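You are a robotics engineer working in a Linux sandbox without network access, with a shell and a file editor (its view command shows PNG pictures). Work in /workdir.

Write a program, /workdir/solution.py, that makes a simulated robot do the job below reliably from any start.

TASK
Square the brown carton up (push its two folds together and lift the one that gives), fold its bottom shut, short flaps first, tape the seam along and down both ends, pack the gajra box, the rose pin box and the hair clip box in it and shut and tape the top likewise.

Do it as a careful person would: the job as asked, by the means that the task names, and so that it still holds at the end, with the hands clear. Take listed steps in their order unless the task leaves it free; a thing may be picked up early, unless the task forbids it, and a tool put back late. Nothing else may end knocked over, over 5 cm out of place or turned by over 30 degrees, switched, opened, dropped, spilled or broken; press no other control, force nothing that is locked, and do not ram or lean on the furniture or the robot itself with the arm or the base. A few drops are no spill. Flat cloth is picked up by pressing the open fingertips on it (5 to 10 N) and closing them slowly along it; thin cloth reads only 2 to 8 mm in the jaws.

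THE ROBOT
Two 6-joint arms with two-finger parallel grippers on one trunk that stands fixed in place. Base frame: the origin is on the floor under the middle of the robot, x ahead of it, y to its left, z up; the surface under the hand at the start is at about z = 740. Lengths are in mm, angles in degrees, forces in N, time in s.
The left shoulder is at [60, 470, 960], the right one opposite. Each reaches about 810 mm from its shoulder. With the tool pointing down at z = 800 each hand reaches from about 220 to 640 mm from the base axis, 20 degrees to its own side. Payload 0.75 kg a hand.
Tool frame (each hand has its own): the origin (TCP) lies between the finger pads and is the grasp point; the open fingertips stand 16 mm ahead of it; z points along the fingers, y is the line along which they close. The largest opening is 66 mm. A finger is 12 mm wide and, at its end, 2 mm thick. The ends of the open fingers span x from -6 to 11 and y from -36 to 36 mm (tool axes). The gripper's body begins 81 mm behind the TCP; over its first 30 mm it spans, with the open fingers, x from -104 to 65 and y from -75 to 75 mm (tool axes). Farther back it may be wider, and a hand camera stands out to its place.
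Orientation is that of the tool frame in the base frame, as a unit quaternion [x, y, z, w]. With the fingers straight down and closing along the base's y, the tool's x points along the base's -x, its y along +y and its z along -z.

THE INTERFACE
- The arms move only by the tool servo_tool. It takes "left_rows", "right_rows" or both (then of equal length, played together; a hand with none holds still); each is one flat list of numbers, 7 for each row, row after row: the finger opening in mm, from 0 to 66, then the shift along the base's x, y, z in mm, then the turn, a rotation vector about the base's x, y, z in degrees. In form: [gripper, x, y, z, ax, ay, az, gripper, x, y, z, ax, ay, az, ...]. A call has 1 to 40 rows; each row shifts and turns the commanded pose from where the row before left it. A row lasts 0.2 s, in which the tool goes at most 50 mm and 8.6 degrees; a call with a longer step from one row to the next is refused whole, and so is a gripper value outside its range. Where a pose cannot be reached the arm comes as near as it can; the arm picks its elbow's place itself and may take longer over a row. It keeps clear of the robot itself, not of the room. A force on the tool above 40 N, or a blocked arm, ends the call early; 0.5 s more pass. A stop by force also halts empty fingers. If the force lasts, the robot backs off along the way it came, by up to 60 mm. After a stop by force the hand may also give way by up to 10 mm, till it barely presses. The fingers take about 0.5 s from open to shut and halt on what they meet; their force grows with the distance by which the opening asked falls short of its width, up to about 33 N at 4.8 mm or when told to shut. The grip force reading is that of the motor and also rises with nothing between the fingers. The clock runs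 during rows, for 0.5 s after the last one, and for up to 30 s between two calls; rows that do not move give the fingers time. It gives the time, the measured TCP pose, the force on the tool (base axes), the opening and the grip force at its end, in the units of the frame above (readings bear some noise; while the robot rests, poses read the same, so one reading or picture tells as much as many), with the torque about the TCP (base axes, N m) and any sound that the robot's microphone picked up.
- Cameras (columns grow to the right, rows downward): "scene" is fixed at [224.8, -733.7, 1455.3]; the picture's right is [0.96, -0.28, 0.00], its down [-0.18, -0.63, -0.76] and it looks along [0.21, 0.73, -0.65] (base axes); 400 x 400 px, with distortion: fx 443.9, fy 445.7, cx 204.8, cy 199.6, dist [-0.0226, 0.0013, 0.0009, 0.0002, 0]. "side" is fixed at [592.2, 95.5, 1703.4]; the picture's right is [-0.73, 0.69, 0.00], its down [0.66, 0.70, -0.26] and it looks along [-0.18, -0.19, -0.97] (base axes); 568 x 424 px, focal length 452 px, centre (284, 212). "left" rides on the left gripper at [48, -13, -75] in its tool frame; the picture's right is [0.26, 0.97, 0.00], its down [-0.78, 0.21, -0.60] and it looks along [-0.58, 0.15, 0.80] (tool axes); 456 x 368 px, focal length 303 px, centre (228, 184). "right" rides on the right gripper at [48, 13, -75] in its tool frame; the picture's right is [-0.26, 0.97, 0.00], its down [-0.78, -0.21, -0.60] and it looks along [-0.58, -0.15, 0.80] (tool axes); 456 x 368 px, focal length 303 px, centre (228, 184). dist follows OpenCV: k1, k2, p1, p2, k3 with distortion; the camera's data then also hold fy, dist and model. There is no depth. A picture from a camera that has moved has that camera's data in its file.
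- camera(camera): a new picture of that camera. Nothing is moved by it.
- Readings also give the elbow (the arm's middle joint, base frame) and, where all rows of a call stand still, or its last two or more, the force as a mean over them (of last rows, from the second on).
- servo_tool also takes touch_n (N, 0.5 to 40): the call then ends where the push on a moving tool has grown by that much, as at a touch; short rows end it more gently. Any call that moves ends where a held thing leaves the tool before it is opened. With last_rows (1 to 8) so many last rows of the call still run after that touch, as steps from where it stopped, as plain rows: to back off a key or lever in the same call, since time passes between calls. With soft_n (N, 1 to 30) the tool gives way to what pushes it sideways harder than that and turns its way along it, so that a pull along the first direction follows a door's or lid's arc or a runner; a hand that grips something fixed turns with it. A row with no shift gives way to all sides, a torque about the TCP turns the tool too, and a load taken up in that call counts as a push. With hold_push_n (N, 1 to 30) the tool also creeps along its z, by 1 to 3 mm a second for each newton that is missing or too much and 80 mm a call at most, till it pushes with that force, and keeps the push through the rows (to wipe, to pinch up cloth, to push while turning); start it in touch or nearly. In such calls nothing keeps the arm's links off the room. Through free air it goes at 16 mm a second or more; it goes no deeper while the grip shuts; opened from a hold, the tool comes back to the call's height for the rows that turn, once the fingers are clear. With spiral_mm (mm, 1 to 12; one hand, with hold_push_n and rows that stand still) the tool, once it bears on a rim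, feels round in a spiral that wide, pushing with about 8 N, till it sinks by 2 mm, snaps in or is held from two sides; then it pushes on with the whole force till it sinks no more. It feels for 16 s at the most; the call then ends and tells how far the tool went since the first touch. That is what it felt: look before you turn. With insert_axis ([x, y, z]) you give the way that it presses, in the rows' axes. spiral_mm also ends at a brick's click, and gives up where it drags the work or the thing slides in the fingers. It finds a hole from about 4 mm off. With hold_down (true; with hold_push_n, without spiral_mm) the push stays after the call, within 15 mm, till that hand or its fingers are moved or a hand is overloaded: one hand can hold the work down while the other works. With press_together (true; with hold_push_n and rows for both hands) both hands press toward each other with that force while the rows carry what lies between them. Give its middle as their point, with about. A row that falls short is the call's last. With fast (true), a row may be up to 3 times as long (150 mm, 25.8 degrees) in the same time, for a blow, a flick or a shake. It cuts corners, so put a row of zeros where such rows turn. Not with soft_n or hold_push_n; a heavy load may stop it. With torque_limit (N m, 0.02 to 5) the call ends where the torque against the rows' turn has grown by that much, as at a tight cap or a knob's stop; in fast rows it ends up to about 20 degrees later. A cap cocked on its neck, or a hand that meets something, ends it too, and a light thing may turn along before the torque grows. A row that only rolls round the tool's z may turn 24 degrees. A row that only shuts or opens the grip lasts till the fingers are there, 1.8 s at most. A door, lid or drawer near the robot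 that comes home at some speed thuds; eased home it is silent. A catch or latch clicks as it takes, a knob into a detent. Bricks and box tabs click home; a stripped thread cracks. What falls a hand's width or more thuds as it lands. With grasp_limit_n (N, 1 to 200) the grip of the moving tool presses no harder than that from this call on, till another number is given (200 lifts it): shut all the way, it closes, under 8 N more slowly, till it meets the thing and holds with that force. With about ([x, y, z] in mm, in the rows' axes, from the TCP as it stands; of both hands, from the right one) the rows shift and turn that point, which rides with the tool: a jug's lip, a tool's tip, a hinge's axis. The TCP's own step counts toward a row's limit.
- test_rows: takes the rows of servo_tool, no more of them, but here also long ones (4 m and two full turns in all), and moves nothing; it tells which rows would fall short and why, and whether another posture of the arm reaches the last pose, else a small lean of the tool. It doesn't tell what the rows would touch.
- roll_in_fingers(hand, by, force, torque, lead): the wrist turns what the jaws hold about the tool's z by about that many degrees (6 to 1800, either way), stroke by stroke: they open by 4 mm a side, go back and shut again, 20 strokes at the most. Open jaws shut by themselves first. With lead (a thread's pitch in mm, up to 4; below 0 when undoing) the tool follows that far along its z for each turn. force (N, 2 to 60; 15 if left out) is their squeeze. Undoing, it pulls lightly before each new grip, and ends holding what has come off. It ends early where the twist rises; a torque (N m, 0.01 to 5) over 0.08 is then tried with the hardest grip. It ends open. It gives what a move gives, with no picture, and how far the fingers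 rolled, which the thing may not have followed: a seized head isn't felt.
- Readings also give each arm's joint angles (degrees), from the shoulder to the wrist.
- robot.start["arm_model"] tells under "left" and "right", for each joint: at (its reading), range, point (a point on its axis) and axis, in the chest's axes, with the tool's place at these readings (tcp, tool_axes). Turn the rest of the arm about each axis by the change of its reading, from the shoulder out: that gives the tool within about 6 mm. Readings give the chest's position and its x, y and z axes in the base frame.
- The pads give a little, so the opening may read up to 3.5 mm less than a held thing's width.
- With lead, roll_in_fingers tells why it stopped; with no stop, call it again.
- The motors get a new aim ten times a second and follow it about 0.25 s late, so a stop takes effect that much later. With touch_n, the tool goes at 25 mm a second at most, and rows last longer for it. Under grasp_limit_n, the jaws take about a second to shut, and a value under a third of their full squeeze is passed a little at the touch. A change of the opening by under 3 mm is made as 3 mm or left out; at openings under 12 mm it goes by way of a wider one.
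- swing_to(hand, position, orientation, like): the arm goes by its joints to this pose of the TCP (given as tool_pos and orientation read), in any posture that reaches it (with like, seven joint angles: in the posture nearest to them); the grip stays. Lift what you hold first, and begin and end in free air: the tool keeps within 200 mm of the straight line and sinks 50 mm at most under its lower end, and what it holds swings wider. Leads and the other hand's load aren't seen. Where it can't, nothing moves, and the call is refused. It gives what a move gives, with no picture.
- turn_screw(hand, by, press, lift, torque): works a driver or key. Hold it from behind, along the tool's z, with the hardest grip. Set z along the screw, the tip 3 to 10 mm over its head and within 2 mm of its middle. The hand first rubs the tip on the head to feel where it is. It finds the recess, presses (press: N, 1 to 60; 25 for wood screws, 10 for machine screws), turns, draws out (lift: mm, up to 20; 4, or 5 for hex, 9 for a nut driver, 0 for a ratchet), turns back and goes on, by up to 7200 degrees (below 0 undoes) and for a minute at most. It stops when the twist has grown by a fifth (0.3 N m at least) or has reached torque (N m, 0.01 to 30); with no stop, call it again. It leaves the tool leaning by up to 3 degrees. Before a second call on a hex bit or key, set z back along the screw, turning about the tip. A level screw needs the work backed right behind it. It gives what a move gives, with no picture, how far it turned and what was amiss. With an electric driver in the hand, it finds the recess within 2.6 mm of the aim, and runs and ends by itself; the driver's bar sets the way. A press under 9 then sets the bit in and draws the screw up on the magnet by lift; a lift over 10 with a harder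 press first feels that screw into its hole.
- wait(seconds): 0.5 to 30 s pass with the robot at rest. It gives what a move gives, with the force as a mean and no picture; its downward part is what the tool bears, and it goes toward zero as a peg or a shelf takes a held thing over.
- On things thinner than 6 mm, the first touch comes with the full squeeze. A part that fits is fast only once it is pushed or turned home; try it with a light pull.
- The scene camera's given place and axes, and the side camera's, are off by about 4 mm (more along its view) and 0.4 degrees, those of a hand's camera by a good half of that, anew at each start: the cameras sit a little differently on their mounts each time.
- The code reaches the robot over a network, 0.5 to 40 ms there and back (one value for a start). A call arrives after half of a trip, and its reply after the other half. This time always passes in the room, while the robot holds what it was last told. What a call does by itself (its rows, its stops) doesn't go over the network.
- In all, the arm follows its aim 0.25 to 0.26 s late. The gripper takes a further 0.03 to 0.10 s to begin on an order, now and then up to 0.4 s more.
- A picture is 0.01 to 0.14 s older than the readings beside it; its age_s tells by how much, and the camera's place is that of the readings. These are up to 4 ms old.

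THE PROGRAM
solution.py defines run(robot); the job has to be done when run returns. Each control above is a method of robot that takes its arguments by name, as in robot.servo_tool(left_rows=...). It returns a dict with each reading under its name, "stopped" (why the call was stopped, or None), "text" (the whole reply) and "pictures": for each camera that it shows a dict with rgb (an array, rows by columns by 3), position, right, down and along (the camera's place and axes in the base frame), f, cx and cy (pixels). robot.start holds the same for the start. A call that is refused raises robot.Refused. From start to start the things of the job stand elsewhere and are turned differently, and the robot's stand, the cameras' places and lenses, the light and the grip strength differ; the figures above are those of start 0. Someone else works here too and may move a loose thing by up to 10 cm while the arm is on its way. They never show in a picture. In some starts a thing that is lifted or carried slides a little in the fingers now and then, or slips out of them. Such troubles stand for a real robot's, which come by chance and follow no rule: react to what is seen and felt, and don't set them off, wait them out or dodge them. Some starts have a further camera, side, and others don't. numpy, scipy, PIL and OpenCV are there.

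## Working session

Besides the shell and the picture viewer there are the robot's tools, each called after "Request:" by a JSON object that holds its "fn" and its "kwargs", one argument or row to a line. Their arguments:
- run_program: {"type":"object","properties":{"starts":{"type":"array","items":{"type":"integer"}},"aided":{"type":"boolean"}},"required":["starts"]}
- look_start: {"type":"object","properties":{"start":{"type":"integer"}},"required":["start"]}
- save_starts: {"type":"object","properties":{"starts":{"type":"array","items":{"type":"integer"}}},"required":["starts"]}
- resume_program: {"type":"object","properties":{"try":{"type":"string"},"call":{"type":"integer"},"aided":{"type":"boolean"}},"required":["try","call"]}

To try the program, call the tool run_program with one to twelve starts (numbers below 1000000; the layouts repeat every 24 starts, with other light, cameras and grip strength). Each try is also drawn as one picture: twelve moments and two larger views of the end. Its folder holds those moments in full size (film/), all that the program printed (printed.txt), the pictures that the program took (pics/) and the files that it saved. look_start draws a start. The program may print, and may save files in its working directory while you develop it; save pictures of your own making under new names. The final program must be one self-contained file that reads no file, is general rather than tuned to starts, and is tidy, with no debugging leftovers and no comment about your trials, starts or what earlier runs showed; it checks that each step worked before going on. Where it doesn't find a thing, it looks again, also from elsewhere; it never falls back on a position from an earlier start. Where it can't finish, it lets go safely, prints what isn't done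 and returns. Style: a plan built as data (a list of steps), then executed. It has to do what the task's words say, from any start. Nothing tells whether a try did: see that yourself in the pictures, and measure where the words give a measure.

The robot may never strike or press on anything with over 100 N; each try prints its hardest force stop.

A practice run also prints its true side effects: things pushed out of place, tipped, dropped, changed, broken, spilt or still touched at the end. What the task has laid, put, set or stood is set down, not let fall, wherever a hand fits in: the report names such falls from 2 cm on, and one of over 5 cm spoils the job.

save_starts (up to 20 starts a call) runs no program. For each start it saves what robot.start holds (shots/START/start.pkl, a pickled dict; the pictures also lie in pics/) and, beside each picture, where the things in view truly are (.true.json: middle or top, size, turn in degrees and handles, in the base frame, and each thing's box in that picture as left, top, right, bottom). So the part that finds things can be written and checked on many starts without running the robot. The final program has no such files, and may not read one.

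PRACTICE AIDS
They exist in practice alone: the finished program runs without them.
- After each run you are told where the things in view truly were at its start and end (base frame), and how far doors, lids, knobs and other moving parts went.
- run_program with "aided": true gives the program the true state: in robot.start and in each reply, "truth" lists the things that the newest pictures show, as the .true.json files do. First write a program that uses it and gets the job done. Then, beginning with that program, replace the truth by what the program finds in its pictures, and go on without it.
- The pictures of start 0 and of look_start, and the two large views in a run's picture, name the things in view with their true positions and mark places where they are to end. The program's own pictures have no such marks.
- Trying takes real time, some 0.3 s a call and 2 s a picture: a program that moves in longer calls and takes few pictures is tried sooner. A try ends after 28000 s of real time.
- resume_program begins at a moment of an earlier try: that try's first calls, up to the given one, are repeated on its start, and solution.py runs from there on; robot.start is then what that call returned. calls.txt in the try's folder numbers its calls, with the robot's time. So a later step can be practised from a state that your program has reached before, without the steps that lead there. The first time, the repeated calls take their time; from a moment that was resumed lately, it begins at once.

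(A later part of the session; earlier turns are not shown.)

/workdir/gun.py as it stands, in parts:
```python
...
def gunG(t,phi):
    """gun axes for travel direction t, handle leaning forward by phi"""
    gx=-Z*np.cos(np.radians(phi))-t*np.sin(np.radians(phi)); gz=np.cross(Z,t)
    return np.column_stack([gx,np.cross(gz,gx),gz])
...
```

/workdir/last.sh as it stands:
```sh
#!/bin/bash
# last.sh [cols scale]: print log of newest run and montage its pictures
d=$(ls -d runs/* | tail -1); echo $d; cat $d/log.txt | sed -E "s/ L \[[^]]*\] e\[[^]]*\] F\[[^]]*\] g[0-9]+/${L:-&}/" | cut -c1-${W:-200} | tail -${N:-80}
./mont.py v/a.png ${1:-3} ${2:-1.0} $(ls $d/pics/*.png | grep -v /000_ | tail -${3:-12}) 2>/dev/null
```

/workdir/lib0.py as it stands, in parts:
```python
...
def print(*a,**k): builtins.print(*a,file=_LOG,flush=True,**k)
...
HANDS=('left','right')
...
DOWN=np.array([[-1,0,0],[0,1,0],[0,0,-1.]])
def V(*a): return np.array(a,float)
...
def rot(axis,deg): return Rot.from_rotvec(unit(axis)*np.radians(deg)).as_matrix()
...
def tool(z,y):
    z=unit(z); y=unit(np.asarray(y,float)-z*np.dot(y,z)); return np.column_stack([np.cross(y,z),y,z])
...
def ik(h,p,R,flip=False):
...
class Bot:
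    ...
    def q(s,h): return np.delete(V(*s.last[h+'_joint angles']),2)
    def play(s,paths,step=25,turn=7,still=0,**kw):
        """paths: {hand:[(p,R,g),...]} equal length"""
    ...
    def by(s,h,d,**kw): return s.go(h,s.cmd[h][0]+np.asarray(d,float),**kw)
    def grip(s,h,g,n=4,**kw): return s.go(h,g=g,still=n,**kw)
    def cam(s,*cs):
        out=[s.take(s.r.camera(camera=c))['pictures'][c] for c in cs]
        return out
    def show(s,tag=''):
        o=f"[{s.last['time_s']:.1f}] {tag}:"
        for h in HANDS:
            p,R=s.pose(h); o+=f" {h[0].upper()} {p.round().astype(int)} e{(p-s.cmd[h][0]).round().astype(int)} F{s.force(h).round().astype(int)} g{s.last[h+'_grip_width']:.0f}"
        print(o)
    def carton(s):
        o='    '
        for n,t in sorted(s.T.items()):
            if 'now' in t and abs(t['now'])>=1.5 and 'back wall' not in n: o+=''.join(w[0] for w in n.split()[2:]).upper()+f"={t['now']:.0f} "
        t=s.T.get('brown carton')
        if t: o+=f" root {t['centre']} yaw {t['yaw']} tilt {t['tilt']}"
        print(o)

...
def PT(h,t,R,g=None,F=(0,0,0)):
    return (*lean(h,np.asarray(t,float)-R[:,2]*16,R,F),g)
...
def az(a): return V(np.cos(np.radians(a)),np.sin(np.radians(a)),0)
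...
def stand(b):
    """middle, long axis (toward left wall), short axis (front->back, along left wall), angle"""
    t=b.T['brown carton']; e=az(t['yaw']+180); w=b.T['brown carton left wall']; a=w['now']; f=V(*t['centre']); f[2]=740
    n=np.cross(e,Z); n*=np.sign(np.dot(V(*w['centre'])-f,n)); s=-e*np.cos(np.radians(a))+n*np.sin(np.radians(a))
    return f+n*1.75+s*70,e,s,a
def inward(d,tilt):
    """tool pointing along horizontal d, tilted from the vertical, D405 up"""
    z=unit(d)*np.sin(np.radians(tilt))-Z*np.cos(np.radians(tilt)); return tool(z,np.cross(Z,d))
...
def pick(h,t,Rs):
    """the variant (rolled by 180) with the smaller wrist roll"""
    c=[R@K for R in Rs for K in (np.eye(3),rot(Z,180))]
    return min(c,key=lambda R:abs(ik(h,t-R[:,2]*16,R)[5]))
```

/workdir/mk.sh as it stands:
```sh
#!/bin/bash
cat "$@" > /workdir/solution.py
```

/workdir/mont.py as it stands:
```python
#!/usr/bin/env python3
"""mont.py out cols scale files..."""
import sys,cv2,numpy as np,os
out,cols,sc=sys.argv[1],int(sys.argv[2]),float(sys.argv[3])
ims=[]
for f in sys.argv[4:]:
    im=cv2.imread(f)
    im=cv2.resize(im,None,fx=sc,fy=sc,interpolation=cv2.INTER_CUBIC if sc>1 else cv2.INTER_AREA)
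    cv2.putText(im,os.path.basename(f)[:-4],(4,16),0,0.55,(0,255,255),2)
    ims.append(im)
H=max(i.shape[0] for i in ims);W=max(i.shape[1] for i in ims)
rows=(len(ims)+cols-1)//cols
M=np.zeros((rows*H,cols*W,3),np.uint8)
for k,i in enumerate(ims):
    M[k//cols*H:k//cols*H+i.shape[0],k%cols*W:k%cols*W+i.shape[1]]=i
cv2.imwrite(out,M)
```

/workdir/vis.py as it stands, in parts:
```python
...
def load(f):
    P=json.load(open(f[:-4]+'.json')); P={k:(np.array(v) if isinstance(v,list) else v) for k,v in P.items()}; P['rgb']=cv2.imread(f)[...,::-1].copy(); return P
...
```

Request:
{"fn": "resume_program", "kwargs": {
  "try": "021_start12",
  "call": 78,
  "aided": true
}}

```text
start 12: the program crashed; ended at 246 s after 11 calls; force stops 0; side effects: none; picture: runs/024_start12/film.png
truly, at the start (base frame, mm): brown carton middle [443.0, -66.0, 742.0], turned -90.0 degrees; gajra box middle [363.0, 180.0, 758.0], turned 73.0 degrees; brown carton inside top [403.0, -66.0, 813.0], turned -90.0 degrees; rose pin box middle [469.0, 170.0, 755.0], turned 72.0 degrees; hair clip box middle [594.0, 182.0, 757.0], turned -57.0 degrees; brown carton back bottom flap middle [362.0, -206.0, 751.0], turned to 0.0 degrees (shut 90.0, open 0.0); brown carton front bottom flap middle [362.0, -66.0, 742.0], turned to 0.0 degrees (shut 90.0, open 0.0); brown carton left bottom flap middle [366.0, -36.0, 748.0], turned to 0.0 degrees (shut 90.0, open 0.0); brown carton back wall middle [443.0, -206.0, 751.0], turned to 178.0 degrees (shut 90.0, open 0.0); brown carton left wall middle [443.0, -36.0, 748.0], turned to 2.0 degrees (shut 90.0, open 0.0); brown carton back top flap middle [524.0, -206.0, 751.0], turned to 0.0 degrees (shut 90.0, open 0.0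); brown carton front top flap middle [524.0, -66.0, 742.0], turned to 0.0 degrees (shut 90.0, open 0.0); brown carton left top flap middle [520.0, -36.0, 748.0], turned to 0.0 degrees (shut 90.0, open 0.0); red tape gun middle [462.0, -437.0, 769.0], turned 2.0 degrees
truly, at the end (base frame, mm): brown carton middle [360.0, 65.0, 856.0], turned -133.0 degrees; gajra box middle [363.0, 180.0, 758.0], turned 72.0 degrees; brown carton inside top [412.0, 16.0, 896.0], turned -133.0 degrees; rose pin box middle [475.0, 177.0, 755.0], turned 72.0 degrees; hair clip box middle [594.0, 182.0, 757.0], turned -57.0 degrees; brown carton right bottom flap middle [346.0, -55.0, 932.0], turned to 18.5 degrees (shut 90.0, open 0.0); brown carton back bottom flap middle [454.0, -42.0, 938.0], turned to 0.5 degrees (shut 90.0, open 0.0); brown carton right wall middle [337.0, -63.0, 856.0], turned to 84.2 degrees (shut 90.0, open 0.0); brown carton front bottom flap middle [360.0, 65.0, 938.0], turned to 0.2 degrees (shut 90.0, open 0.0); brown carton back wall middle [455.0, -43.0, 856.0], turned to 95.8 degrees (shut 90.0, open 0.0); brown carton right top flap middle [337.0, -63.0, 779.0], turned to -0.0 degrees (shut 90.0, open 0.0); brown carton left bottom flap middle [477.0, 86.0, 934.0], turned to 0.0 degrees (shut 90.0, open 0.0); brown carton back top flap middle [454.0, -42.0, 775.0], turned to 0.2 degrees (shut 90.0, open 0.0); brown carton left wall middle [477.0, 86.0, 856.0], turned to 84.2 degrees (shut 90.0, open 0.0); brown carton front top flap middle [360.0, 65.0, 775.0], turned to 0.6 degrees (shut 90.0, open 0.0); brown carton left top flap middle [477.0, 86.0, 779.0], turned to 0.0 degrees (shut 90.0, open 0.0)
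truly, parts that move: brown carton back bottom flap turns from 90 (shut) to 0 (open) degrees: 0 at the start, 0 to 1.4 on the way, 0.5 at the end; brown carton front bottom flap turns from 90 (shut) to 0 (open) degrees: 0 at the start, 0 to 0.2 on the way, 0.2 at the end; brown carton left bottom flap turns from 90 (shut) to 0 (open) degrees: 0 at the start, 0 to 0 on the way, 0 at the end; brown carton back wall turns from 90 (shut) to 0 (open) degrees: 178 at the start, 90 to 178 on the way, 95.8 at the end; brown carton left wall turns from 90 (shut) to 0 (open) degrees: 2 at the start, 2 to 90 on the way, 84.2 at the end; brown carton back top flap turns from 90 (shut) to 0 (open) degrees: 0 at the start, 0 to 0.2 on the way, 0.2 at the end; brown carton front top flap turns from 90 (shut) to 0 (open) degrees: 0 at the start, 0 to 0.6 on the way, 0.6 at the end; brown carton left top flap turns from 90 (shut) to 0 (open) degrees: 0 at the start, 0 to 0 on the way, 0 at the end
Traceback (most recent call last):
  File "solution.py", line 179, in run
    fold(b,'right',m,o,hw,zh,short,end); b.cam('side'); m,e,s,a=stand(b)
    ~~~~^^^^^^^^^^^^^^^^^^^^^^^^^^^^^^^
  File "solution.py", line 161, in fold
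    if abs(ik(h,m+Z*200,Rt(0))[5])>90: sy=-1
           ~~~~~~~~~~~~~~~~~~~^^^
TypeError: 'NoneType' object is not subscriptable
```

```bash
cd /workdir; sed -i 's/^d=.*/d=$(ls -d runs\/* | tail -1); echo $d; cat $d\/log.txt | sed -E "s\/ L \\[[^]]*\\] e\\[[^]]*\\] F\\[[^]]*\\] g[0-9]+\/${L:-\&}\/" | cut -c1-${W:-200} | tail -${N:-80}/' last.sh; L=" " ./last.sh 3 1.0 6
```

```text
runs/024_start12
[362.  -30.3 740. ] [0.7 0.7 0. ] [ 0.7 -0.7  0. ] 90.0
q [ 56.7  27.2  62.    6.8 114.9 -73.7]
[235.5] press:  R [ 278 -107  967] e[-2 -1  9] F[-1  0  6] g0
    LW=90 RBF=2 RW=90  root [314.0, 23.0, 856.0] yaw -138.0 tilt 90
[237.6] fold 20:  R [295 -92 962] e[-3 -2  7] F[-3 -6  5] g0
    LW=90 RBF=22 RW=90  root [314.0, 23.0, 856.0] yaw -138.0 tilt 90
[239.7] fold 45:  R [314 -76 939] e[ 0 -2 -5] F[3 4 2] g0
    LW=85 RBF=22 RW=85  root [349.0, 57.0, 856.0] yaw -135.0 tilt 90
[241.8] fold 75:  R [323 -71 920] e[ 1 -4 -6] F[2 3 1] g0
    LW=84 RBF=24 RW=84  root [354.0, 61.0, 856.0] yaw -135.0 tilt 90
[243.9] fold 105:  R [324 -70 900] e[ 1 -5  1] F[1 1 2] g0
    LW=84 RBF=21 RW=84  root [360.0, 65.0, 856.0] yaw -133.0 tilt 90
    LW=84 RBF=18 RW=84  root [360.0, 65.0, 856.0] yaw -133.0 tilt 90
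```

View /workdir/v/a.png

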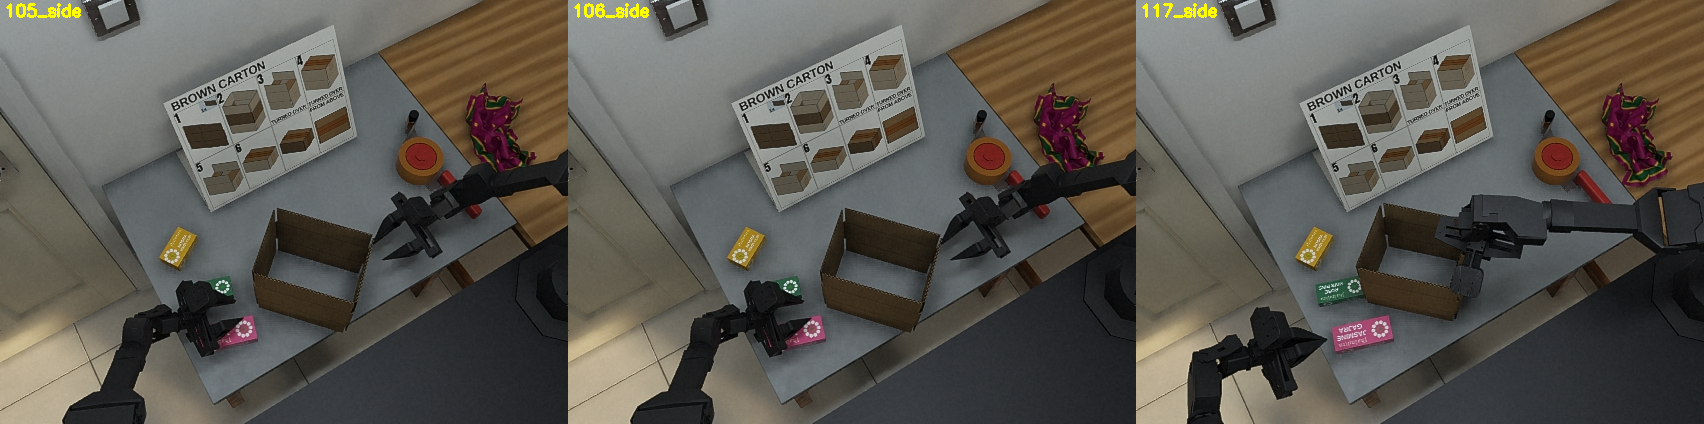

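```bash
cd /workdir
cat > flap.py <<'E'
def other(h): return 'left' if h=='right' else 'right'
def prod(h,o,t,at):
    z=-Z*np.cos(np.radians(t))-o*np.sin(np.radians(t))
    return pick(h,at,[tool(z,o)])
def foldpair(b,m,outs,hw,zh,end,F0=4):
    Rs={h:prod(h,outs[h],42,m+outs[h]*hw+Z*zh) for h in HANDS}
    def fp(h,A,F=0,off=0,r=50):
        o=outs[h]; a=np.radians(A); n=o*np.cos(a)+Z*np.sin(a)
        return PT(h,m+o*hw+Z*zh+r*(Z*np.cos(a)-o*np.sin(a))+(5+off)*n,Rs[h],0,-n*F)
    def stop(h,F=0,off=0): o=outs[h]; return PT(h,m+o*(hw+5+off)+Z*(zh-14),Rs[h],0,-o*F)
    print([ik(h,*fp(h,0,0,30)[:2]) for h in HANDS])
    b.play({h:[fp(h,0,0,35,110)] for h in HANDS})
    for h in ('right','left'):
        k=other(h)
        b.play({h:[fp(h,0,0,25)],k:[stop(k,0,25)]},still=1)
        b.play({h:[fp(h,0,0)],k:[stop(k,0)]},step=8,still=1); b.show('at'); b.carton()
        for AA in ([0,10,20],[30,45],[60,75],[90,end]):
            b.play({h:[fp(h,A,F0) for A in AA],k:[stop(k,F0*max(0,np.cos(np.radians(A)))) for A in AA]},step=5,still=2); b.show(f'fold {AA[-1]}'); b.carton()
        b.cam('side')
        b.play({h:[fp(h,end,0,35),PT(h,m+outs[h]*(hw+30)+Z*(zh+40),Rs[h])],k:[stop(k,0,10),stop(k,0,25)]},step=15); b.carton()
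    b.play({h:[fp(h,0,0,35,110)] for h in HANDS})
E
cat > e10.py <<'E'
def run(robot):
    b=Bot(robot); b.cam('side'); m,e,s,a=stand(b); print(m,e,s,a)
    b.play({h:[(b.cmd[h][0]+V(0,k*40,140),b.cmd[h][1],0)] for h,k in (('left',1),('right',-1))})
    foldpair(b,m,{'left':e,'right':-e},100,158,102); b.cam('side'); m,e,s,a=stand(b); print(m,e,s,a)
    foldpair(b,m,{'left':-s,'right':s},70,162,94,6)
    b.cam('side','scene'); b.carton()
E
./mk.sh lib0.py flap.py e10.py
```

```text
(no output)
```

Request:
{"fn": "resume_program", "kwargs": {
  "try": "021_start12",
  "call": 78,
  "aided": true
}}

```text
start 12: the program crashed; ended at 228 s after 2 calls; force stops 0; side effects: none; picture: runs/025_start12/film.png
truly, at the start (base frame, mm): brown carton middle [443.0, -66.0, 742.0], turned -90.0 degrees; gajra box middle [363.0, 180.0, 758.0], turned 73.0 degrees; brown carton inside top [403.0, -66.0, 813.0], turned -90.0 degrees; rose pin box middle [469.0, 170.0, 755.0], turned 72.0 degrees; hair clip box middle [594.0, 182.0, 757.0], turned -57.0 degrees; brown carton back bottom flap middle [362.0, -206.0, 751.0], turned to 0.0 degrees (shut 90.0, open 0.0); brown carton front bottom flap middle [362.0, -66.0, 742.0], turned to 0.0 degrees (shut 90.0, open 0.0); brown carton left bottom flap middle [366.0, -36.0, 748.0], turned to 0.0 degrees (shut 90.0, open 0.0); brown carton back wall middle [443.0, -206.0, 751.0], turned to 178.0 degrees (shut 90.0, open 0.0); brown carton left wall middle [443.0, -36.0, 748.0], turned to 2.0 degrees (shut 90.0, open 0.0); brown carton back top flap middle [524.0, -206.0, 751.0], turned to 0.0 degrees (shut 90.0, open 0.0); brown carton front top flap middle [524.0, -66.0, 742.0], turned to 0.0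 degrees (shut 90.0, open 0.0); brown carton left top flap middle [520.0, -36.0, 748.0], turned to 0.0 degrees (shut 90.0, open 0.0); red tape gun middle [462.0, -437.0, 769.0], turned 2.0 degrees
truly, at the end (base frame, mm): brown carton middle [314.0, 23.0, 856.0], turned -138.0 degrees; gajra box middle [363.0, 180.0, 758.0], turned 72.0 degrees; brown carton inside top [362.0, -30.0, 896.0], turned -138.0 degrees; rose pin box middle [469.0, 170.0, 755.0], turned 72.0 degrees; hair clip box middle [594.0, 182.0, 757.0], turned -57.0 degrees; brown carton right bottom flap middle [288.0, -98.0, 934.0], turned to 1.4 degrees (shut 90.0, open 0.0); brown carton left bottom flap middle [438.0, 39.0, 934.0], turned to 0.0 degrees (shut 90.0, open 0.0); brown carton back bottom flap middle [410.0, -82.0, 938.0], turned to 1.4 degrees (shut 90.0, open 0.0); brown carton front bottom flap middle [314.0, 23.0, 938.0], turned to 0.2 degrees (shut 90.0, open 0.0); brown carton right wall middle [287.0, -98.0, 856.0], turned to 90.0 degrees (shut 90.0, open 0.0); brown carton left wall middle [438.0, 39.0, 856.0], turned to 90.0 degrees (shut 90.0, open 0.0); brown carton back wall middle [411.0, -83.0, 856.0], turned to 90.0 degrees (shut 90.0, open 0.0); brown carton right top flap middle [287.0, -98.0, 779.0], turned to -0.0 degrees (shut 90.0, open 0.0); brown carton left top flap middle [438.0, 39.0, 779.0], turned to 0.0 degrees (shut 90.0, open 0.0); brown carton back top flap middle [411.0, -83.0, 775.0], turned to 0.2 degrees (shut 90.0, open 0.0); brown carton front top flap middle [314.0, 23.0, 775.0], turned to 0.5 degrees (shut 90.0, open 0.0)
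truly, parts that move: brown carton back bottom flap turns from 90 (shut) to 0 (open) degrees: 0 at the start, 0 to 1.4 on the way, 1.4 at the end; brown carton front bottom flap turns from 90 (shut) to 0 (open) degrees: 0 at the start, 0 to 0.2 on the way, 0.2 at the end; brown carton left bottom flap turns from 90 (shut) to 0 (open) degrees: 0 at the start, 0 to 0 on the way, 0 at the end; brown carton back wall turns from 90 (shut) to 0 (open) degrees: 178 at the start, 90 to 178 on the way, 90 at the end; brown carton left wall turns from 90 (shut) to 0 (open) degrees: 2 at the start, 2 to 90 on the way, 90 at the end; brown carton back top flap turns from 90 (shut) to 0 (open) degrees: 0 at the start, 0 to 0.2 on the way, 0.2 at the end; brown carton front top flap turns from 90 (shut) to 0 (open) degrees: 0 at the start, 0 to 0.5 on the way, 0.5 at the end; brown carton left top flap turns from 90 (shut) to 0 (open) degrees: 0 at the start, 0 to 0 on the way, 0 at the end
Traceback (most recent call last):
  File "solution.py", line 177, in run
    foldpair(b,m,{'left':e,'right':-e},100,158,102); b.cam('side'); m,e,s,a=stand(b); print(m,e,s,a)
    ~~~~~~~~^^^^^^^^^^^^^^^^^^^^^^^^^^^^^^^^^^^^^^^
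  File "solution.py", line 163, in foldpair
    print([ik(h,*fp(h,0,0,30)[:2]) for h in HANDS])
                 ~~^^^^^^^^^^
  File "solution.py", line 161, in fp
    return PT(h,m+o*hw+Z*zh+r*(Z*np.cos(a)-o*np.sin(a))+(5+off)*n,Rs[h],0,-n*F)
  File "solution.py", line 121, in PT
    return (*lean(h,np.asarray(t,float)-R[:,2]*16,R,F),g)
             ~~~~^^^^^^^^^^^^^^^^^^^^^^^^^^^^^^^^^^^^^
  File "solution.py", line 118, in lean
    q=ik(h,p,R); dq=np.degrees(jac(h,q)[:3].T@np.asarray(F,float)/KQ)
                               ~~~^^^^^
  File "solution.py", line 111, in jac
    p,R,_,_=fk(h,q); J=np.zeros((6,6))
            ~~^^^^^
  File "solution.py", line 20, in fk
    R=rot(Z,s*q[0])@rot(Y,q[1]); e=SH[h]+R@V(60,0,300)
              ~^^^
TypeError: 'NoneType' object is not subscriptable
```

```bash
cd /workdir; ./last.sh 3 1.0 6
```

```text
runs/025_start12
[362.  -30.3 740. ] [0.7 0.7 0. ] [ 0.7 -0.7  0. ] 90.0
```

View /workdir/v/a.png

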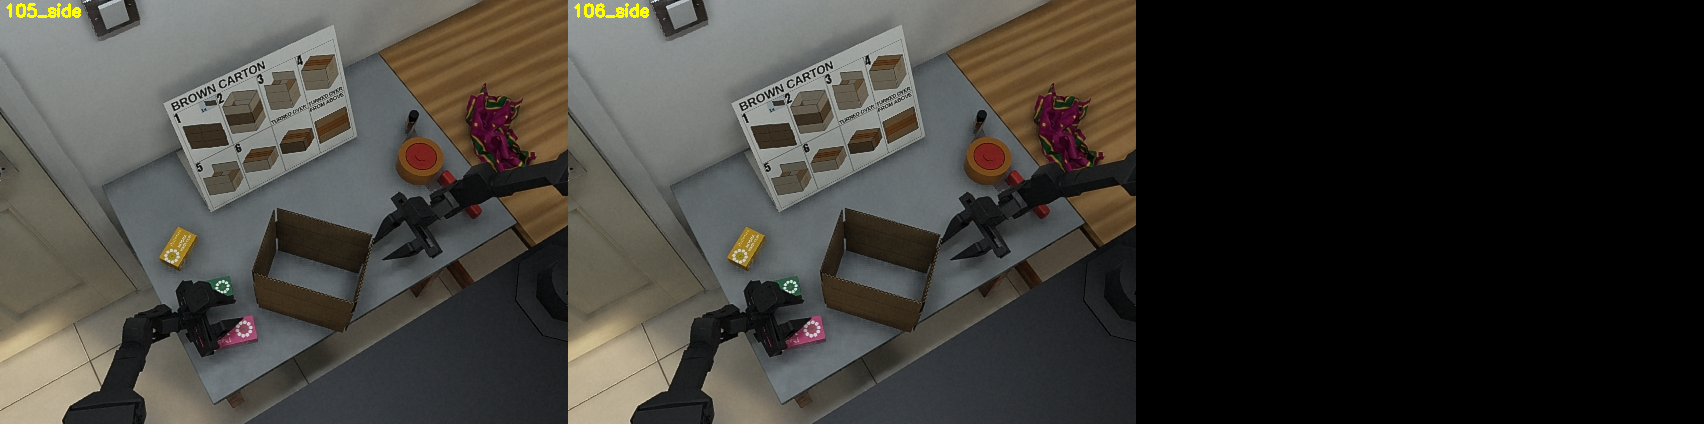

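```bash
cd /workdir; cat > dry.py <<'E'
#!/usr/bin/env python3
"""dry.py RUN [index]: run solution.py on an ideal arm with frozen truth; report poses out of reach"""
import sys,pickle,glob,os,builtins,numpy as np
d=glob.glob(f'runs/{int(sys.argv[1]):03d}_*')[0]; L=pickle.load(open(d+'/data.pkl','rb')); k=int(sys.argv[2]) if len(sys.argv)>2 else len(L)-1
T={}
for _,r in L[:k+1]:
    for t in r.get('truth',[]): T[t['name']]=t
src=open('solution.py').read(); os.chdir('/tmp'); G={}; exec(src,G); G['print']=lambda *a,**k:None
ik,LIM,Rot,rmat=G['ik'],G['LIM'],G['Rot'],G['rmat']
class Fake:
    def __init__(s): s.start=dict(L[k][1],truth=list(T.values()),pictures={},text=''); s.st=dict(s.start); s.n=0; s.lo={}; s.hi={}
    def camera(s,camera): s.n+=1; return dict(truth=list(T.values()),pictures={camera:None})
    def wait(s,seconds): s.n+=1; return s.st
    def servo_tool(s,**kw):
        s.n+=1; st=dict(s.st)
        for h in('left','right'):
            p=np.array(st[h+'_tool_pos']); R=Rot.from_quat(st[h+'_orientation']).as_matrix(); bad=None; q0=ik(h,p,R)
            for row in np.reshape(kw.get(h+'_rows',[]),(-1,7)):
                p=p+row[1:4]; R=rmat(row[4:])@R; q=ik(h,p,R)
                if q is None or (q<LIM[:,0]).any() or (q>LIM[:,1]).any() or q[4]>112 or q[4]<12 or q[2]>146 or (q0 is not None and abs(q-q0).max()>40): bad=(p.round(),None if q is None else q.round())
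                q0=q
            if bad: builtins.print('call',s.n,h,*bad)
            st[h+'_tool_pos']=list(p); st[h+'_orientation']=list(Rot.from_matrix(R).as_quat())
        st['stopped']=None; s.st=st; return st
f=Fake(); G['run'](f); builtins.print('dry ok',f.n,'calls')
E
chmod +x dry.py
cat > scan.py <<'E'
exec(open('lib0.py').read()); exec(open('gun.py').read()); del print
rel=rmat([8.3,-31.5,1.]).copy(); rel=rmat([0,-31,0])@DOWN; off=V(-205,35,-5)
for top in (905,835):
 for c in (V(340,-10,0),V(380,-10,0),V(380,-50,0)):
  for beta in (-20,0,20,35,50,65):
    t=-az(beta); qs=[]
    for s,z,phi in [(-135,-55,-10),(-118,-55,-5),(-118,10,-5),(-100,14,10),(0,14,30),(100,14,45),(118,0,48),(118,-60,48),(118,-60,30),(150,-30,30)]:
        G=gunG(t,phi); q=ik('right',c+t*s+Z*(top+z)+G@off,G@rel); qs.append(q if q is not None else np.full(6,np.nan))
    qs=np.array(qs); print(top,c[:2],beta,'none',np.isnan(qs[:,0]).sum(),np.nanmin(qs,0).round().astype(int),np.nanmax(qs,0).round().astype(int))
E
python3 scan.py
```

```text
905 [340. -10.] -20 none 0 [  28    1   70  -87   24 -161] [101  28 103  58  52 127]
905 [340. -10.] 0 none 1 [  33   -9   21 -113    8 -143] [ 98  49 128  55  77 129]
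905 [340. -10.] 20 none 3 [ 39 -26  34  53   6 -39] [ 80  40 147 164  78 105]
905 [340. -10.] 35 none 4 [ 43 -31  97  65  46   4] [ 51   3 150  98  64  58]
905 [340. -10.] 50 none 4 [ 28 -20  86  64  76   1] [ 38  12 142  75  82  52]
905 [340. -10.] 65 none 4 [18 -4 70 56 95 -5] [ 36  22 125  63 101  49]
905 [380. -10.] -20 none 0 [  26    4   57  -90   21 -173] [ 96  36 103  55  55 128]
905 [380. -10.] 0 none 3 [  36   -9   54 -122    2 -161] [ 91  29 128  48  59 109]
905 [380. -10.] 20 none 4 [ 45 -24  98  64  16 -18] [ 69   3 145 138  48  66]
905 [380. -10.] 35 none 4 [ 39 -25  89  65  53   4] [ 43   9 146  93  68  58]
905 [380. -10.] 50 none 4 [ 24 -13  76  63  79   0] [ 35  18 135  73  86  53]
905 [380. -10.] 65 none 4 [16  2 57 56 97 -4] [ 34  30 117  63 104  52]
905 [380. -50.] -20 none 0 [  22   -3   64  -93   18 -177] [ 96  32 112  58  56 122]
905 [380. -50.] 0 none 2 [  27  -16   35 -124    1 -167] [ 91  48 136 149  74 115]
905 [380. -50.] 20 none 3 [ 33 -32  25  55  20  -9] [ 65  46 152 126  85 105]
905 [380. -50.] 35 none 4 [ 33 -30  95  65  61   5] [ 34   5 150  86  72  54]
905 [380. -50.] 50 none 4 [ 15 -16  83  61  85  -2] [ 31  14 137  68  91  49]
905 [380. -50.] 65 none 4 [ 10   1  66  53 101  -7] [ 30  25 119  62 108  47]
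835 [340. -10.] -20 none 0 [  28    5   79  -96   18 -129] [101  32 109  69  51 112]
835 [340. -10.] 0 none 0 [  30   -2   34 -150   10 -103] [ 98  56 132  79  69 114]
835 [340. -10.] 20 none 3 [ 39 -17  53  57  18 -48] [ 80  37 152 172  68  91]
835 [340. -10.] 35 none 4 [ 43 -21 106  72  47 -23] [ 51   7 156 116  59  44]
835 [340. -10.] 50 none 4 [ 28 -11  95  66  72 -18] [ 38  15 147  80  77  40]
835 [340. -10.] 65 none 4 [ 18   3  80  55  88 -17] [ 36  24 129  61  94  38]
835 [380. -10.] -20 none 0 [  26    8   66 -100   13 -138] [ 96  39 109  64  48 115]
835 [380. -10.] 0 none 2 [  30   -2   35 -174   11  -95] [ 91  55 132  77  67 111]
835 [380. -10.] 20 none 3 [ 36 -15  33  55  25 -39] [ 69  49 150 155  76  98]
835 [380. -10.] 35 none 4 [ 39 -15  99  70  53 -20] [ 43  12 151 107  63  45]
835 [380. -10.] 50 none 4 [ 24  -5  86  65  75 -16] [ 35  21 139  76  81  42]
835 [380. -10.] 65 none 4 [ 16   9  69  54  91 -15] [ 34  31 121  61  98  40]
835 [380. -50.] -20 none 0 [  22    1   72 -105   10 -132] [ 96  36 118  67  51 109]
835 [380. -50.] 0 none 1 [  27   -9   37 -149   11  -92] [ 91  48 141 179  73 114]
835 [380. -50.] 20 none 3 [ 33 -23  49  58  27 -36] [ 65  40 158 149  75  89]
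835 [380. -50.] 35 none 4 [ 33 -20 104  70  60 -20] [ 34   8 156  98  67  41]
835 [380. -50.] 50 none 4 [ 15  -7  92  61  79 -18] [ 31  17 142  70  84  38]
835 [380. -50.] 65 none 4 [ 10   8  76  50  94 -18] [ 30  27 123  60 101  36]
```

```bash
cd /workdir
cat > flap.py <<'E'
def other(h): return 'left' if h=='right' else 'right'
def prod(h,o,t,at,skew=15):
    side=Y if h=='left' else -Y
    a=np.degrees(np.arcsin(np.cross(o,side)[2])); o=rot(Z,np.clip(a,-skew,skew))@o
    z=-Z*np.cos(np.radians(t))-o*np.sin(np.radians(t))
    R=tool(z,o)
    return pick(h,at,[R])
def foldpair(b,m,outs,hw,zh,end,F0=4,tilt=52):
    Rs={h:prod(h,outs[h],tilt,m+outs[h]*hw+Z*zh) for h in HANDS}
    def fp(h,A,F=0,off=0,r=50):
        o=outs[h]; a=np.radians(A); n=o*np.cos(a)+Z*np.sin(a)
        return PT(h,m+o*hw+Z*zh+r*(Z*np.cos(a)-o*np.sin(a))+(5+off)*n,Rs[h],0,-n*F)
    def stop(h,F=0,off=0): o=outs[h]; return PT(h,m+o*(hw+5+off)+Z*(zh-14),Rs[h],0,-o*F)
    print([ik(h,*fp(h,0,0,30)[:2]) for h in HANDS])
    b.play({h:[fp(h,0,0,30,95)] for h in HANDS})
    for h in ('right','left'):
        k=other(h)
        b.play({h:[fp(h,0,0,25)],k:[stop(k,0,25)]},still=1)
        b.play({h:[fp(h,0,0)],k:[stop(k,0)]},step=8,still=1); b.show('at'); b.carton()
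        for AA in ([0,10,20],[30,45],[60,75],[90,end]):
            b.play({h:[fp(h,A,F0) for A in AA],k:[stop(k,F0*max(0,np.cos(np.radians(A)))) for A in AA]},step=5,still=2); b.show(f'fold {AA[-1]}'); b.carton()
        b.cam('side')
        b.play({h:[fp(h,end,0,35),PT(h,m+outs[h]*(hw+30)+Z*(zh+40),Rs[h])],k:[stop(k,0,10),stop(k,0,25)]},step=15); b.carton()
    b.play({h:[fp(h,0,0,30,95)] for h in HANDS})
def turn(b,h,m,o,m2,deg,top=231):
    p=m+o*72+Z*(top-40); R=tool(-Z,o); R1=rot(Z,deg/2)@R; p1=(m+m2)/2+rot(Z,deg/2)@(p-m)
    if not np.allclose(pick(h,p1,[R1]),R1): R=tool(-Z,-o)
    b.play({h:[PT(h,p+Z*65,R,50),PT(h,p,R,50)]},still=1); b.grip(h,0); b.carton()
    b.play({h:[PT(h,m+(m2-m)*f+rot(Z,deg*f)@(p-m)+Z*dz,rot(Z,deg*f)@R) for f,dz in((0,18),(.33,18),(.66,18),(1,18),(1,2))]},step=15,turn=6,still=2)
    b.grip(h,50,2); b.by(h,Z*75); b.carton()
E
cat > e10.py <<'E'
def run(robot):
    b=Bot(robot); b.cam('side'); m,e,s,a=stand(b); print(m,e,s,a)
    b.play({h:[(b.cmd[h][0]+V(0,k*60,160),b.cmd[h][1],0)] for h,k in (('left',1),('right',-1))})
    turn(b,'right',m,s,V(345,-5,740),-45-np.degrees(np.arctan2(e[1],e[0]))); b.by('right',-Y*100); b.cam('side')
    m,e,s,a=stand(b); print(m,e,s,a)
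    if e[1]>0: m,e,s=V(345,-5,740),az(-45),az(-135)
    foldpair(b,m,{'left':-e,'right':e},100,158,100); b.cam('side')
    if stand(b)[1][1]<0: m,e,s,a=stand(b); print(m,e,s,a)
    foldpair(b,m,{'left':-s,'right':s},70,162,94,6,42)
    b.cam('side','scene'); b.carton()
E
./mk.sh lib0.py flap.py e10.py; ./dry.py 21
```

```text
call 10 left [ 243.  101. 1003.] [ 66. -13. 131. -24.  11. -63.]
call 11 left [246.  99. 916.] [  65.   -1.  138. -156.   11.   69.]
call 19 left [247.  98. 958.] [ 65.  -7. 135. -87.   4.   0.]
call 20 left [264.  80. 958.] [ 64.  -3. 130. -76.   3. -12.]
call 21 left [280.  69. 956.] [ 62.   0. 127. -63.   2. -26.]
call 22 left [293.  56. 944.] [ 61.   5. 124. -94.   1.   5.]
call 23 left [301.  46. 919.] [  61.   10.  122. -170.    3.   80.]
call 24 left [301.  44. 896.] [  61.   13.  123. -176.    7.   87.]
call 26 left [247.  98. 948.] [  65.   -6.  136. -116.    5.   29.]
call 27 left [ 243.  101. 1003.] [ 66. -13. 131. -24.  11. -63.]
call 38 right [269. -85. 900.] [ 62.   5. 128. -17.   5. -72.]
call 39 right [287. -67. 900.] [ 61.   9. 123.  -5.   6. -84.]
call 40 right [293. -66. 905.] [ 60.   9. 123.  -5.   6. -84.]
call 41 right [292. -67. 903.] [ 60.   9. 123.  -5.   6. -84.]
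call 42 right [288. -67. 901.] [ 61.   9. 123.  -5.   6. -84.]
call 43 right [287. -67. 900.] [ 61.   9. 123.  -5.   6. -84.]
call 45 right [269. -85. 900.] [ 62.   5. 128. -17.   5. -72.]
call 46 right [268. -86. 922.] [ 62.   2. 127.  -9.   9. -79.]
dry ok 48 calls
```

```bash
cd /workdir; sed -i 's/np.clip(a,-skew,skew))@o/np.clip(a,-skew,skew)*(1 if o[0]>0 else -.9))@o/' flap.py; ./mk.sh lib0.py flap.py e10.py; ./dry.py 21
```

```text
dry ok 48 calls
```

Request:
{"fn": "resume_program", "kwargs": {
  "try": "021_start12",
  "call": 78,
  "aided": true
}}

```text
start 12: the program ran to its end; ended at 311 s after 48 calls; force stops 0; side effects: none; picture: runs/026_start12/film.png
truly, at the start (base frame, mm): brown carton middle [443.0, -66.0, 742.0], turned -90.0 degrees; gajra box middle [363.0, 180.0, 758.0], turned 73.0 degrees; brown carton inside top [403.0, -66.0, 813.0], turned -90.0 degrees; rose pin box middle [469.0, 170.0, 755.0], turned 72.0 degrees; hair clip box middle [594.0, 182.0, 757.0], turned -57.0 degrees; brown carton back bottom flap middle [362.0, -206.0, 751.0], turned to 0.0 degrees (shut 90.0, open 0.0); brown carton front bottom flap middle [362.0, -66.0, 742.0], turned to 0.0 degrees (shut 90.0, open 0.0); brown carton left bottom flap middle [366.0, -36.0, 748.0], turned to 0.0 degrees (shut 90.0, open 0.0); brown carton back wall middle [443.0, -206.0, 751.0], turned to 178.0 degrees (shut 90.0, open 0.0); brown carton left wall middle [443.0, -36.0, 748.0], turned to 2.0 degrees (shut 90.0, open 0.0); brown carton back top flap middle [524.0, -206.0, 751.0], turned to 0.0 degrees (shut 90.0, open 0.0); brown carton front top flap middle [524.0, -66.0, 742.0], turned to 0.0 degrees (shut 90.0, open 0.0);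 brown carton left top flap middle [520.0, -36.0, 748.0], turned to 0.0 degrees (shut 90.0, open 0.0); red tape gun middle [462.0, -437.0, 769.0], turned 2.0 degrees
truly, at the end (base frame, mm): brown carton middle [446.0, 17.0, 856.0], turned 148.0 degrees; gajra box middle [363.0, 180.0, 758.0], turned 72.0 degrees; brown carton inside top [409.0, -45.0, 896.0], turned 148.0 degrees; rose pin box middle [469.0, 170.0, 755.0], turned 72.0 degrees; hair clip box middle [594.0, 182.0, 757.0], turned -57.0 degrees; brown carton front bottom flap middle [446.0, 16.0, 938.0], turned to 0.9 degrees (shut 90.0, open 0.0); brown carton back bottom flap middle [321.0, -52.0, 938.0], turned to 1.4 degrees (shut 90.0, open 0.0); brown carton left bottom flap middle [469.0, -72.0, 934.0], turned to 1.0 degrees (shut 90.0, open 0.0); brown carton back wall middle [321.0, -53.0, 856.0], turned to 120.3 degrees (shut 90.0, open 0.0); brown carton right bottom flap middle [297.0, 36.0, 934.0], turned to -0.1 degrees (shut 90.0, open 0.0); brown carton left wall middle [469.0, -72.0, 856.0], turned to 59.7 degrees (shut 90.0, open 0.0); brown carton right wall middle [297.0, 36.0, 856.0], turned to 59.7 degrees (shut 90.0, open 0.0); brown carton front top flap middle [446.0, 16.0, 775.0], turned to 0.2 degrees (shut 90.0, open 0.0); brown carton back top flap middle [321.0, -53.0, 775.0], turned to 0.3 degrees (shut 90.0, open 0.0); brown carton left top flap middle [470.0, -73.0, 779.0], turned to -1.3 degrees (shut 90.0, open 0.0); brown carton right top flap middle [297.0, 36.0, 779.0], turned to -0.0 degrees (shut 90.0, open 0.0)
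truly, parts that move: brown carton back bottom flap turns from 90 (shut) to 0 (open) degrees: 0 at the start, 0 to 3 on the way, 1.4 at the end; brown carton front bottom flap turns from 90 (shut) to 0 (open) degrees: 0 at the start, 0 to 0.9 on the way, 0.9 at the end; brown carton left bottom flap turns from 90 (shut) to 0 (open) degrees: 0 at the start, 0 to 1 on the way, 1 at the end; brown carton back wall turns from 90 (shut) to 0 (open) degrees: 178 at the start, 90 to 178 on the way, 120.3 at the end; brown carton left wall turns from 90 (shut) to 0 (open) degrees: 2 at the start, 2 to 90 on the way, 59.7 at the end; brown carton back top flap turns from 90 (shut) to 0 (open) degrees: 0 at the start, -4.5 to 0.3 on the way, 0.3 at the end; brown carton front top flap turns from 90 (shut) to 0 (open) degrees: 0 at the start, 0 to 4 on the way, 0.2 at the end; brown carton left top flap turns from 90 (shut) to 0 (open) degrees: 0 at the start, -1.3 to 0 on the way, -1.3 at the end
```

```bash
cd /workdir; ./last.sh 3 1.0 6
```

```text
runs/026_start12
[362.  -30.3 740. ] [0.7 0.7 0. ] [ 0.7 -0.7  0. ] 90.0
    BBF=3 LW=87 RW=87  root [321.0, 19.0, 856.0] yaw -136.0 tilt 90
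    LW=83 RW=83  root [422.0, 21.0, 856.0] yaw 139.0 tilt 90
[368.7 -27.  740. ] [ 0.8 -0.7  0. ] [-0.7 -0.7  0. ] 82.8
[array([ 80.4,   5.6, 119.4, -69.7,  42. ,  12.7]), array([ 22.9,  44.5,  55.2,  50.7,  92.6, -14.5])]
[249.0] at: L [278  49 899] e[0 2 5] F[-1  2  0] g0 R [ 455 -110  947] e[  0  -4 -11] F[5 3 0] g0
    LW=83 RW=83  root [422.0, 21.0, 856.0] yaw 139.0 tilt 90
[251.7] fold 20: L [282  50 899] e[-1  2  3] F[0 2 0] g0 R [428 -86 945] e[  0  -3 -10] F[ 5  2 -1] g0
    LW=61 RW=61  root [437.0, 53.0, 856.0] yaw 162.0 tilt 90
[253.6] fold 45: L [283  49 900] e[1 2 5] F[0 2 1] g0 R [418 -80 932] e[  1  -6 -10] F[5 2 0] g0
    LW=61 RW=61  root [437.0, 56.0, 856.0] yaw 163.0 tilt 90
[255.7] fold 75: L [284  50 901] e[4 2 6] F[1 1 1] g0 R [412 -76 915] e[ 1 -4 -3] F[3 2 0] g0
    LW=61 RW=61  root [437.0, 59.0, 856.0] yaw 164.0 tilt 90
[257.6] fold 100: L [284  51 900] e[5 3 6] F[0 1 0] g0 R [412 -77 899] e[-4 -1  3] F[0 0 1] g0
    LW=61 RW=61  root [437.0, 59.0, 856.0] yaw 164.0 tilt 90
    LW=62 RW=62  root [437.0, 60.0, 856.0] yaw 164.0 tilt 90
[262.8] at: L [278  49 962] e[0 1 4] F[0 2 0] g0 R [ 454 -110  883] e[ -1  -4 -10] F[ 5  2 -1] g0
    LW=62 RW=62  root [437.0, 60.0, 856.0] yaw 164.0 tilt 90
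[265.5] fold 20: L [296  39 960] e[0 1 4] F[-1  3  0] g0 R [438 -97 884] e[ -3  -5 -11] F[ 5  2 -1] g0
    LW=63 RW=63  root [437.0, 52.0, 856.0] yaw 169.0 tilt 90
[267.4] fold 45: L [308  27 948] e[-2  1  4] F[-1  3  0] g0 R [439 -97 884] e[ -6  -2 -11] F[ 3  1 -1] g0
    LW=64 RW=64  root [442.0, 44.0, 856.0] yaw 173.0 tilt 90
[269.6] fold 75: L [314  18 922] e[-4  1  3] F[-1  2  1] g0 R [ 443 -104  884] e[ -8  -2 -10] F[ 0  0 -1] g0
    LW=64 RW=64  root [445.0, 38.0, 856.0] yaw 176.0 tilt 90
[271.5] fold 100: L [318  13 903] e[ 0 -1  6] F[-1  1  1] g0 R [ 449 -108  884] e[ -6  -2 -10] F[ 1  1 -1] g0
    LW=64 RW=64  root [448.0, 35.0, 856.0] yaw 176.0 tilt 90
    LW=64 RW=64  root [451.0, 32.0, 856.0] yaw 177.0 tilt 90
[417. -31. 740.] [ 1.  -0.1  0. ] [-0.5 -0.9  0. ] 64.0
[array([31.3, 35.6, 65.2, 42.7, 70.4,  5.5]), array([ 49.1,  -0.4, 120. ,  -3.4,  18.4, -85.6])]
[283.0] at: L [458  47 903] e[2 2 3] F[-3  2  1] g0 R [ 370 -111  964] e[-4 -7  0] F[ 0 -2  0] g0
    LW=64 RW=64  root [451.0, 32.0, 856.0] yaw 177.0 tilt 90
[286.3] fold 20: L [439  28 904] e[7 6 1] F[-2  3  1] g0 R [377 -92 960] e[-2 -7 -3] F[-2 -3  0] g0
    BBF=3 LW=45 RW=45  root [455.0, 9.0, 856.0] yaw 166.0 tilt 90
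[288.2] fold 45: L [440  29 903] e[2 1 1] F[0 1 0] g0 R [386 -78 945] e[-2 -8 -3] F[-2 -3  0] g0
    BBF=2 LW=36 RW=36  root [456.0, 9.0, 856.0] yaw 166.0 tilt 90
[290.3] fold 75: L [449  38 902] e[-1 -1  1] F[-1  1  1] g0 R [392 -68 919] e[-3 -7 -2] F[-2 -3  1] g0
    BBF=2 LW=36 RW=36  root [460.0, 18.0, 856.0] yaw 164.0 tilt 90
[292.0] fold 94: L [454  44 901] e[-1 -1  1] F[-2  2  0] g0 R [397 -60 919] e[-1  0 15] F[-4 -4 12] g0
    BBF=2 BTF=-4 FTF=4 LW=36 RW=36  root [464.0, 25.0, 856.0] yaw 164.0 tilt 90
    BBF=2 LW=58 RW=58  root [473.0, 25.0, 856.0] yaw 143.0 tilt 90
[297.4] at: L [460  49 957] e[ 4  4 -7] F[ 0  0 -1] g0 R [ 369 -110  900] e[-4 -6  0] F[-3 -3  0] g0
    BBF=2 LW=60 RW=60  root [470.0, 15.0, 856.0] yaw 139.0 tilt 90
[300.7] fold 20: L [429  14 960] e[ 7  5 -1] F[-2  4  0] g0 R [ 368 -106  902] e[-4 -8 -2] F[-1 -2  0] g0
    BBF=2 LW=45 RW=45  root [448.0, -11.0, 859.0] yaw 154.0 tilt 91
[302.6] fold 45: L [426   6 947] e[8 6 2] F[-2  4  0] g0 R [ 368 -106  903] e[-4 -6 -1] F[-1 -2  0] g0
    BBF=2 LW=40 RW=40  root [451.0, -23.0, 858.0] yaw 155.0 tilt 91
[304.7] fold 75: L [430   1 922] e[7 3 3] F[0 0 1] g0 R [ 368 -105  903] e[-5 -2  2] F[0 0 1] g0
    LW=38 RW=38  root [453.0, -29.0, 856.0] yaw 154.0 tilt 90
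[306.7] fold 94: L [432   1 907] e[ 2 -2  6] F[0 0 1] g0 R [ 369 -106  902] e[-4 -2  3] F[-1  0  1] g0
    LW=38 RW=38  root [453.0, -28.0, 856.0] yaw 154.0 tilt 90
    LW=60 RW=60  root [446.0, 17.0, 856.0] yaw 148.0 tilt 90
    LW=60 RW=60  root [446.0, 17.0, 856.0] yaw 148.0 tilt 90
```

View /workdir/v/a.png

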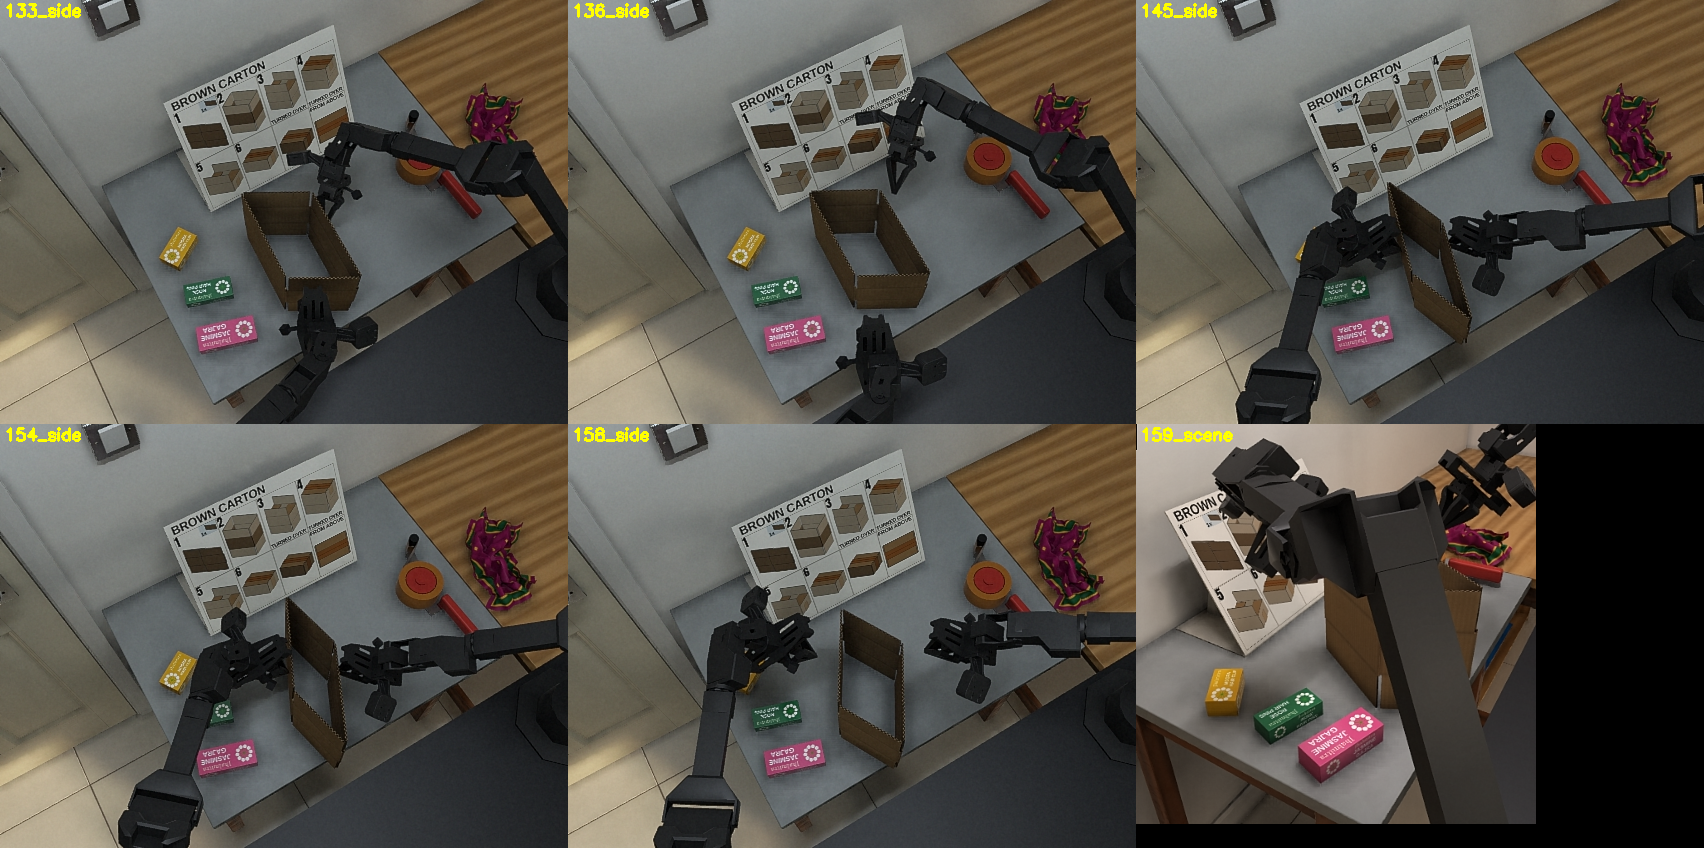

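```bash
cd /workdir
python3 - <<'E'
s=open('flap.py').read()
s=s.replace("Rs={h:prod(h,outs[h],tilt,m+outs[h]*hw+Z*zh) for h in HANDS}","Rs={h:inward(-outs[h],tilt) for h in HANDS}")
s=s.replace("r=50):","r=47):").replace("+(5+off)*n,Rs[h],0,","+(7+off)*n,Rs[h],66,").replace("(hw+5+off)+Z*(zh-14),Rs[h],0,","(hw+7+off)+Z*(zh-14),Rs[h],66,")
s=s.replace("((0,18),(.33,18),(.66,18),(1,18),(1,2))","((0,30),(.33,30),(.66,30),(1,30),(1,2))")
s=s.replace("fp(h,0,0,30,95)","fp(h,0,0,22,95)").replace("fp(h,0,0,25)","fp(h,0,0,18)").replace("stop(k,0,25)","stop(k,0,18)")
s=s.replace("b.play({h:[fp(h,0,0)],k:[stop(k,0)]},step=8,still=1); b.show('at'); b.carton()","b.play({h:[fp(h,0,0)],k:[stop(k,0)]},step=8,still=1); b.carton()")
open('flap.py','w').write(s)
s=open('e10.py').read()
s=s.replace("100,158,100)","100,158,98,4,60)").replace("94,6,42","94,6,50")
open('e10.py','w').write(s)
E
./mk.sh lib0.py flap.py e10.py; ./dry.py 21
```

```text
call 10 left [ 265.  113. 1003.] [ 65. -14. 136. -99.  10. 106.]
call 10 right [ 434. -110. 1003.] [  27.   52.   37.   57.  113. -111.]
call 29 left [ 285.   91. 1002.] [ 56.  -8. 130.  84.   8. -90.]
call 29 right [ 280.  -85. 1007.] [ 64.  -7. 123. -34.  17.  41.]
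dry ok 48 calls
```

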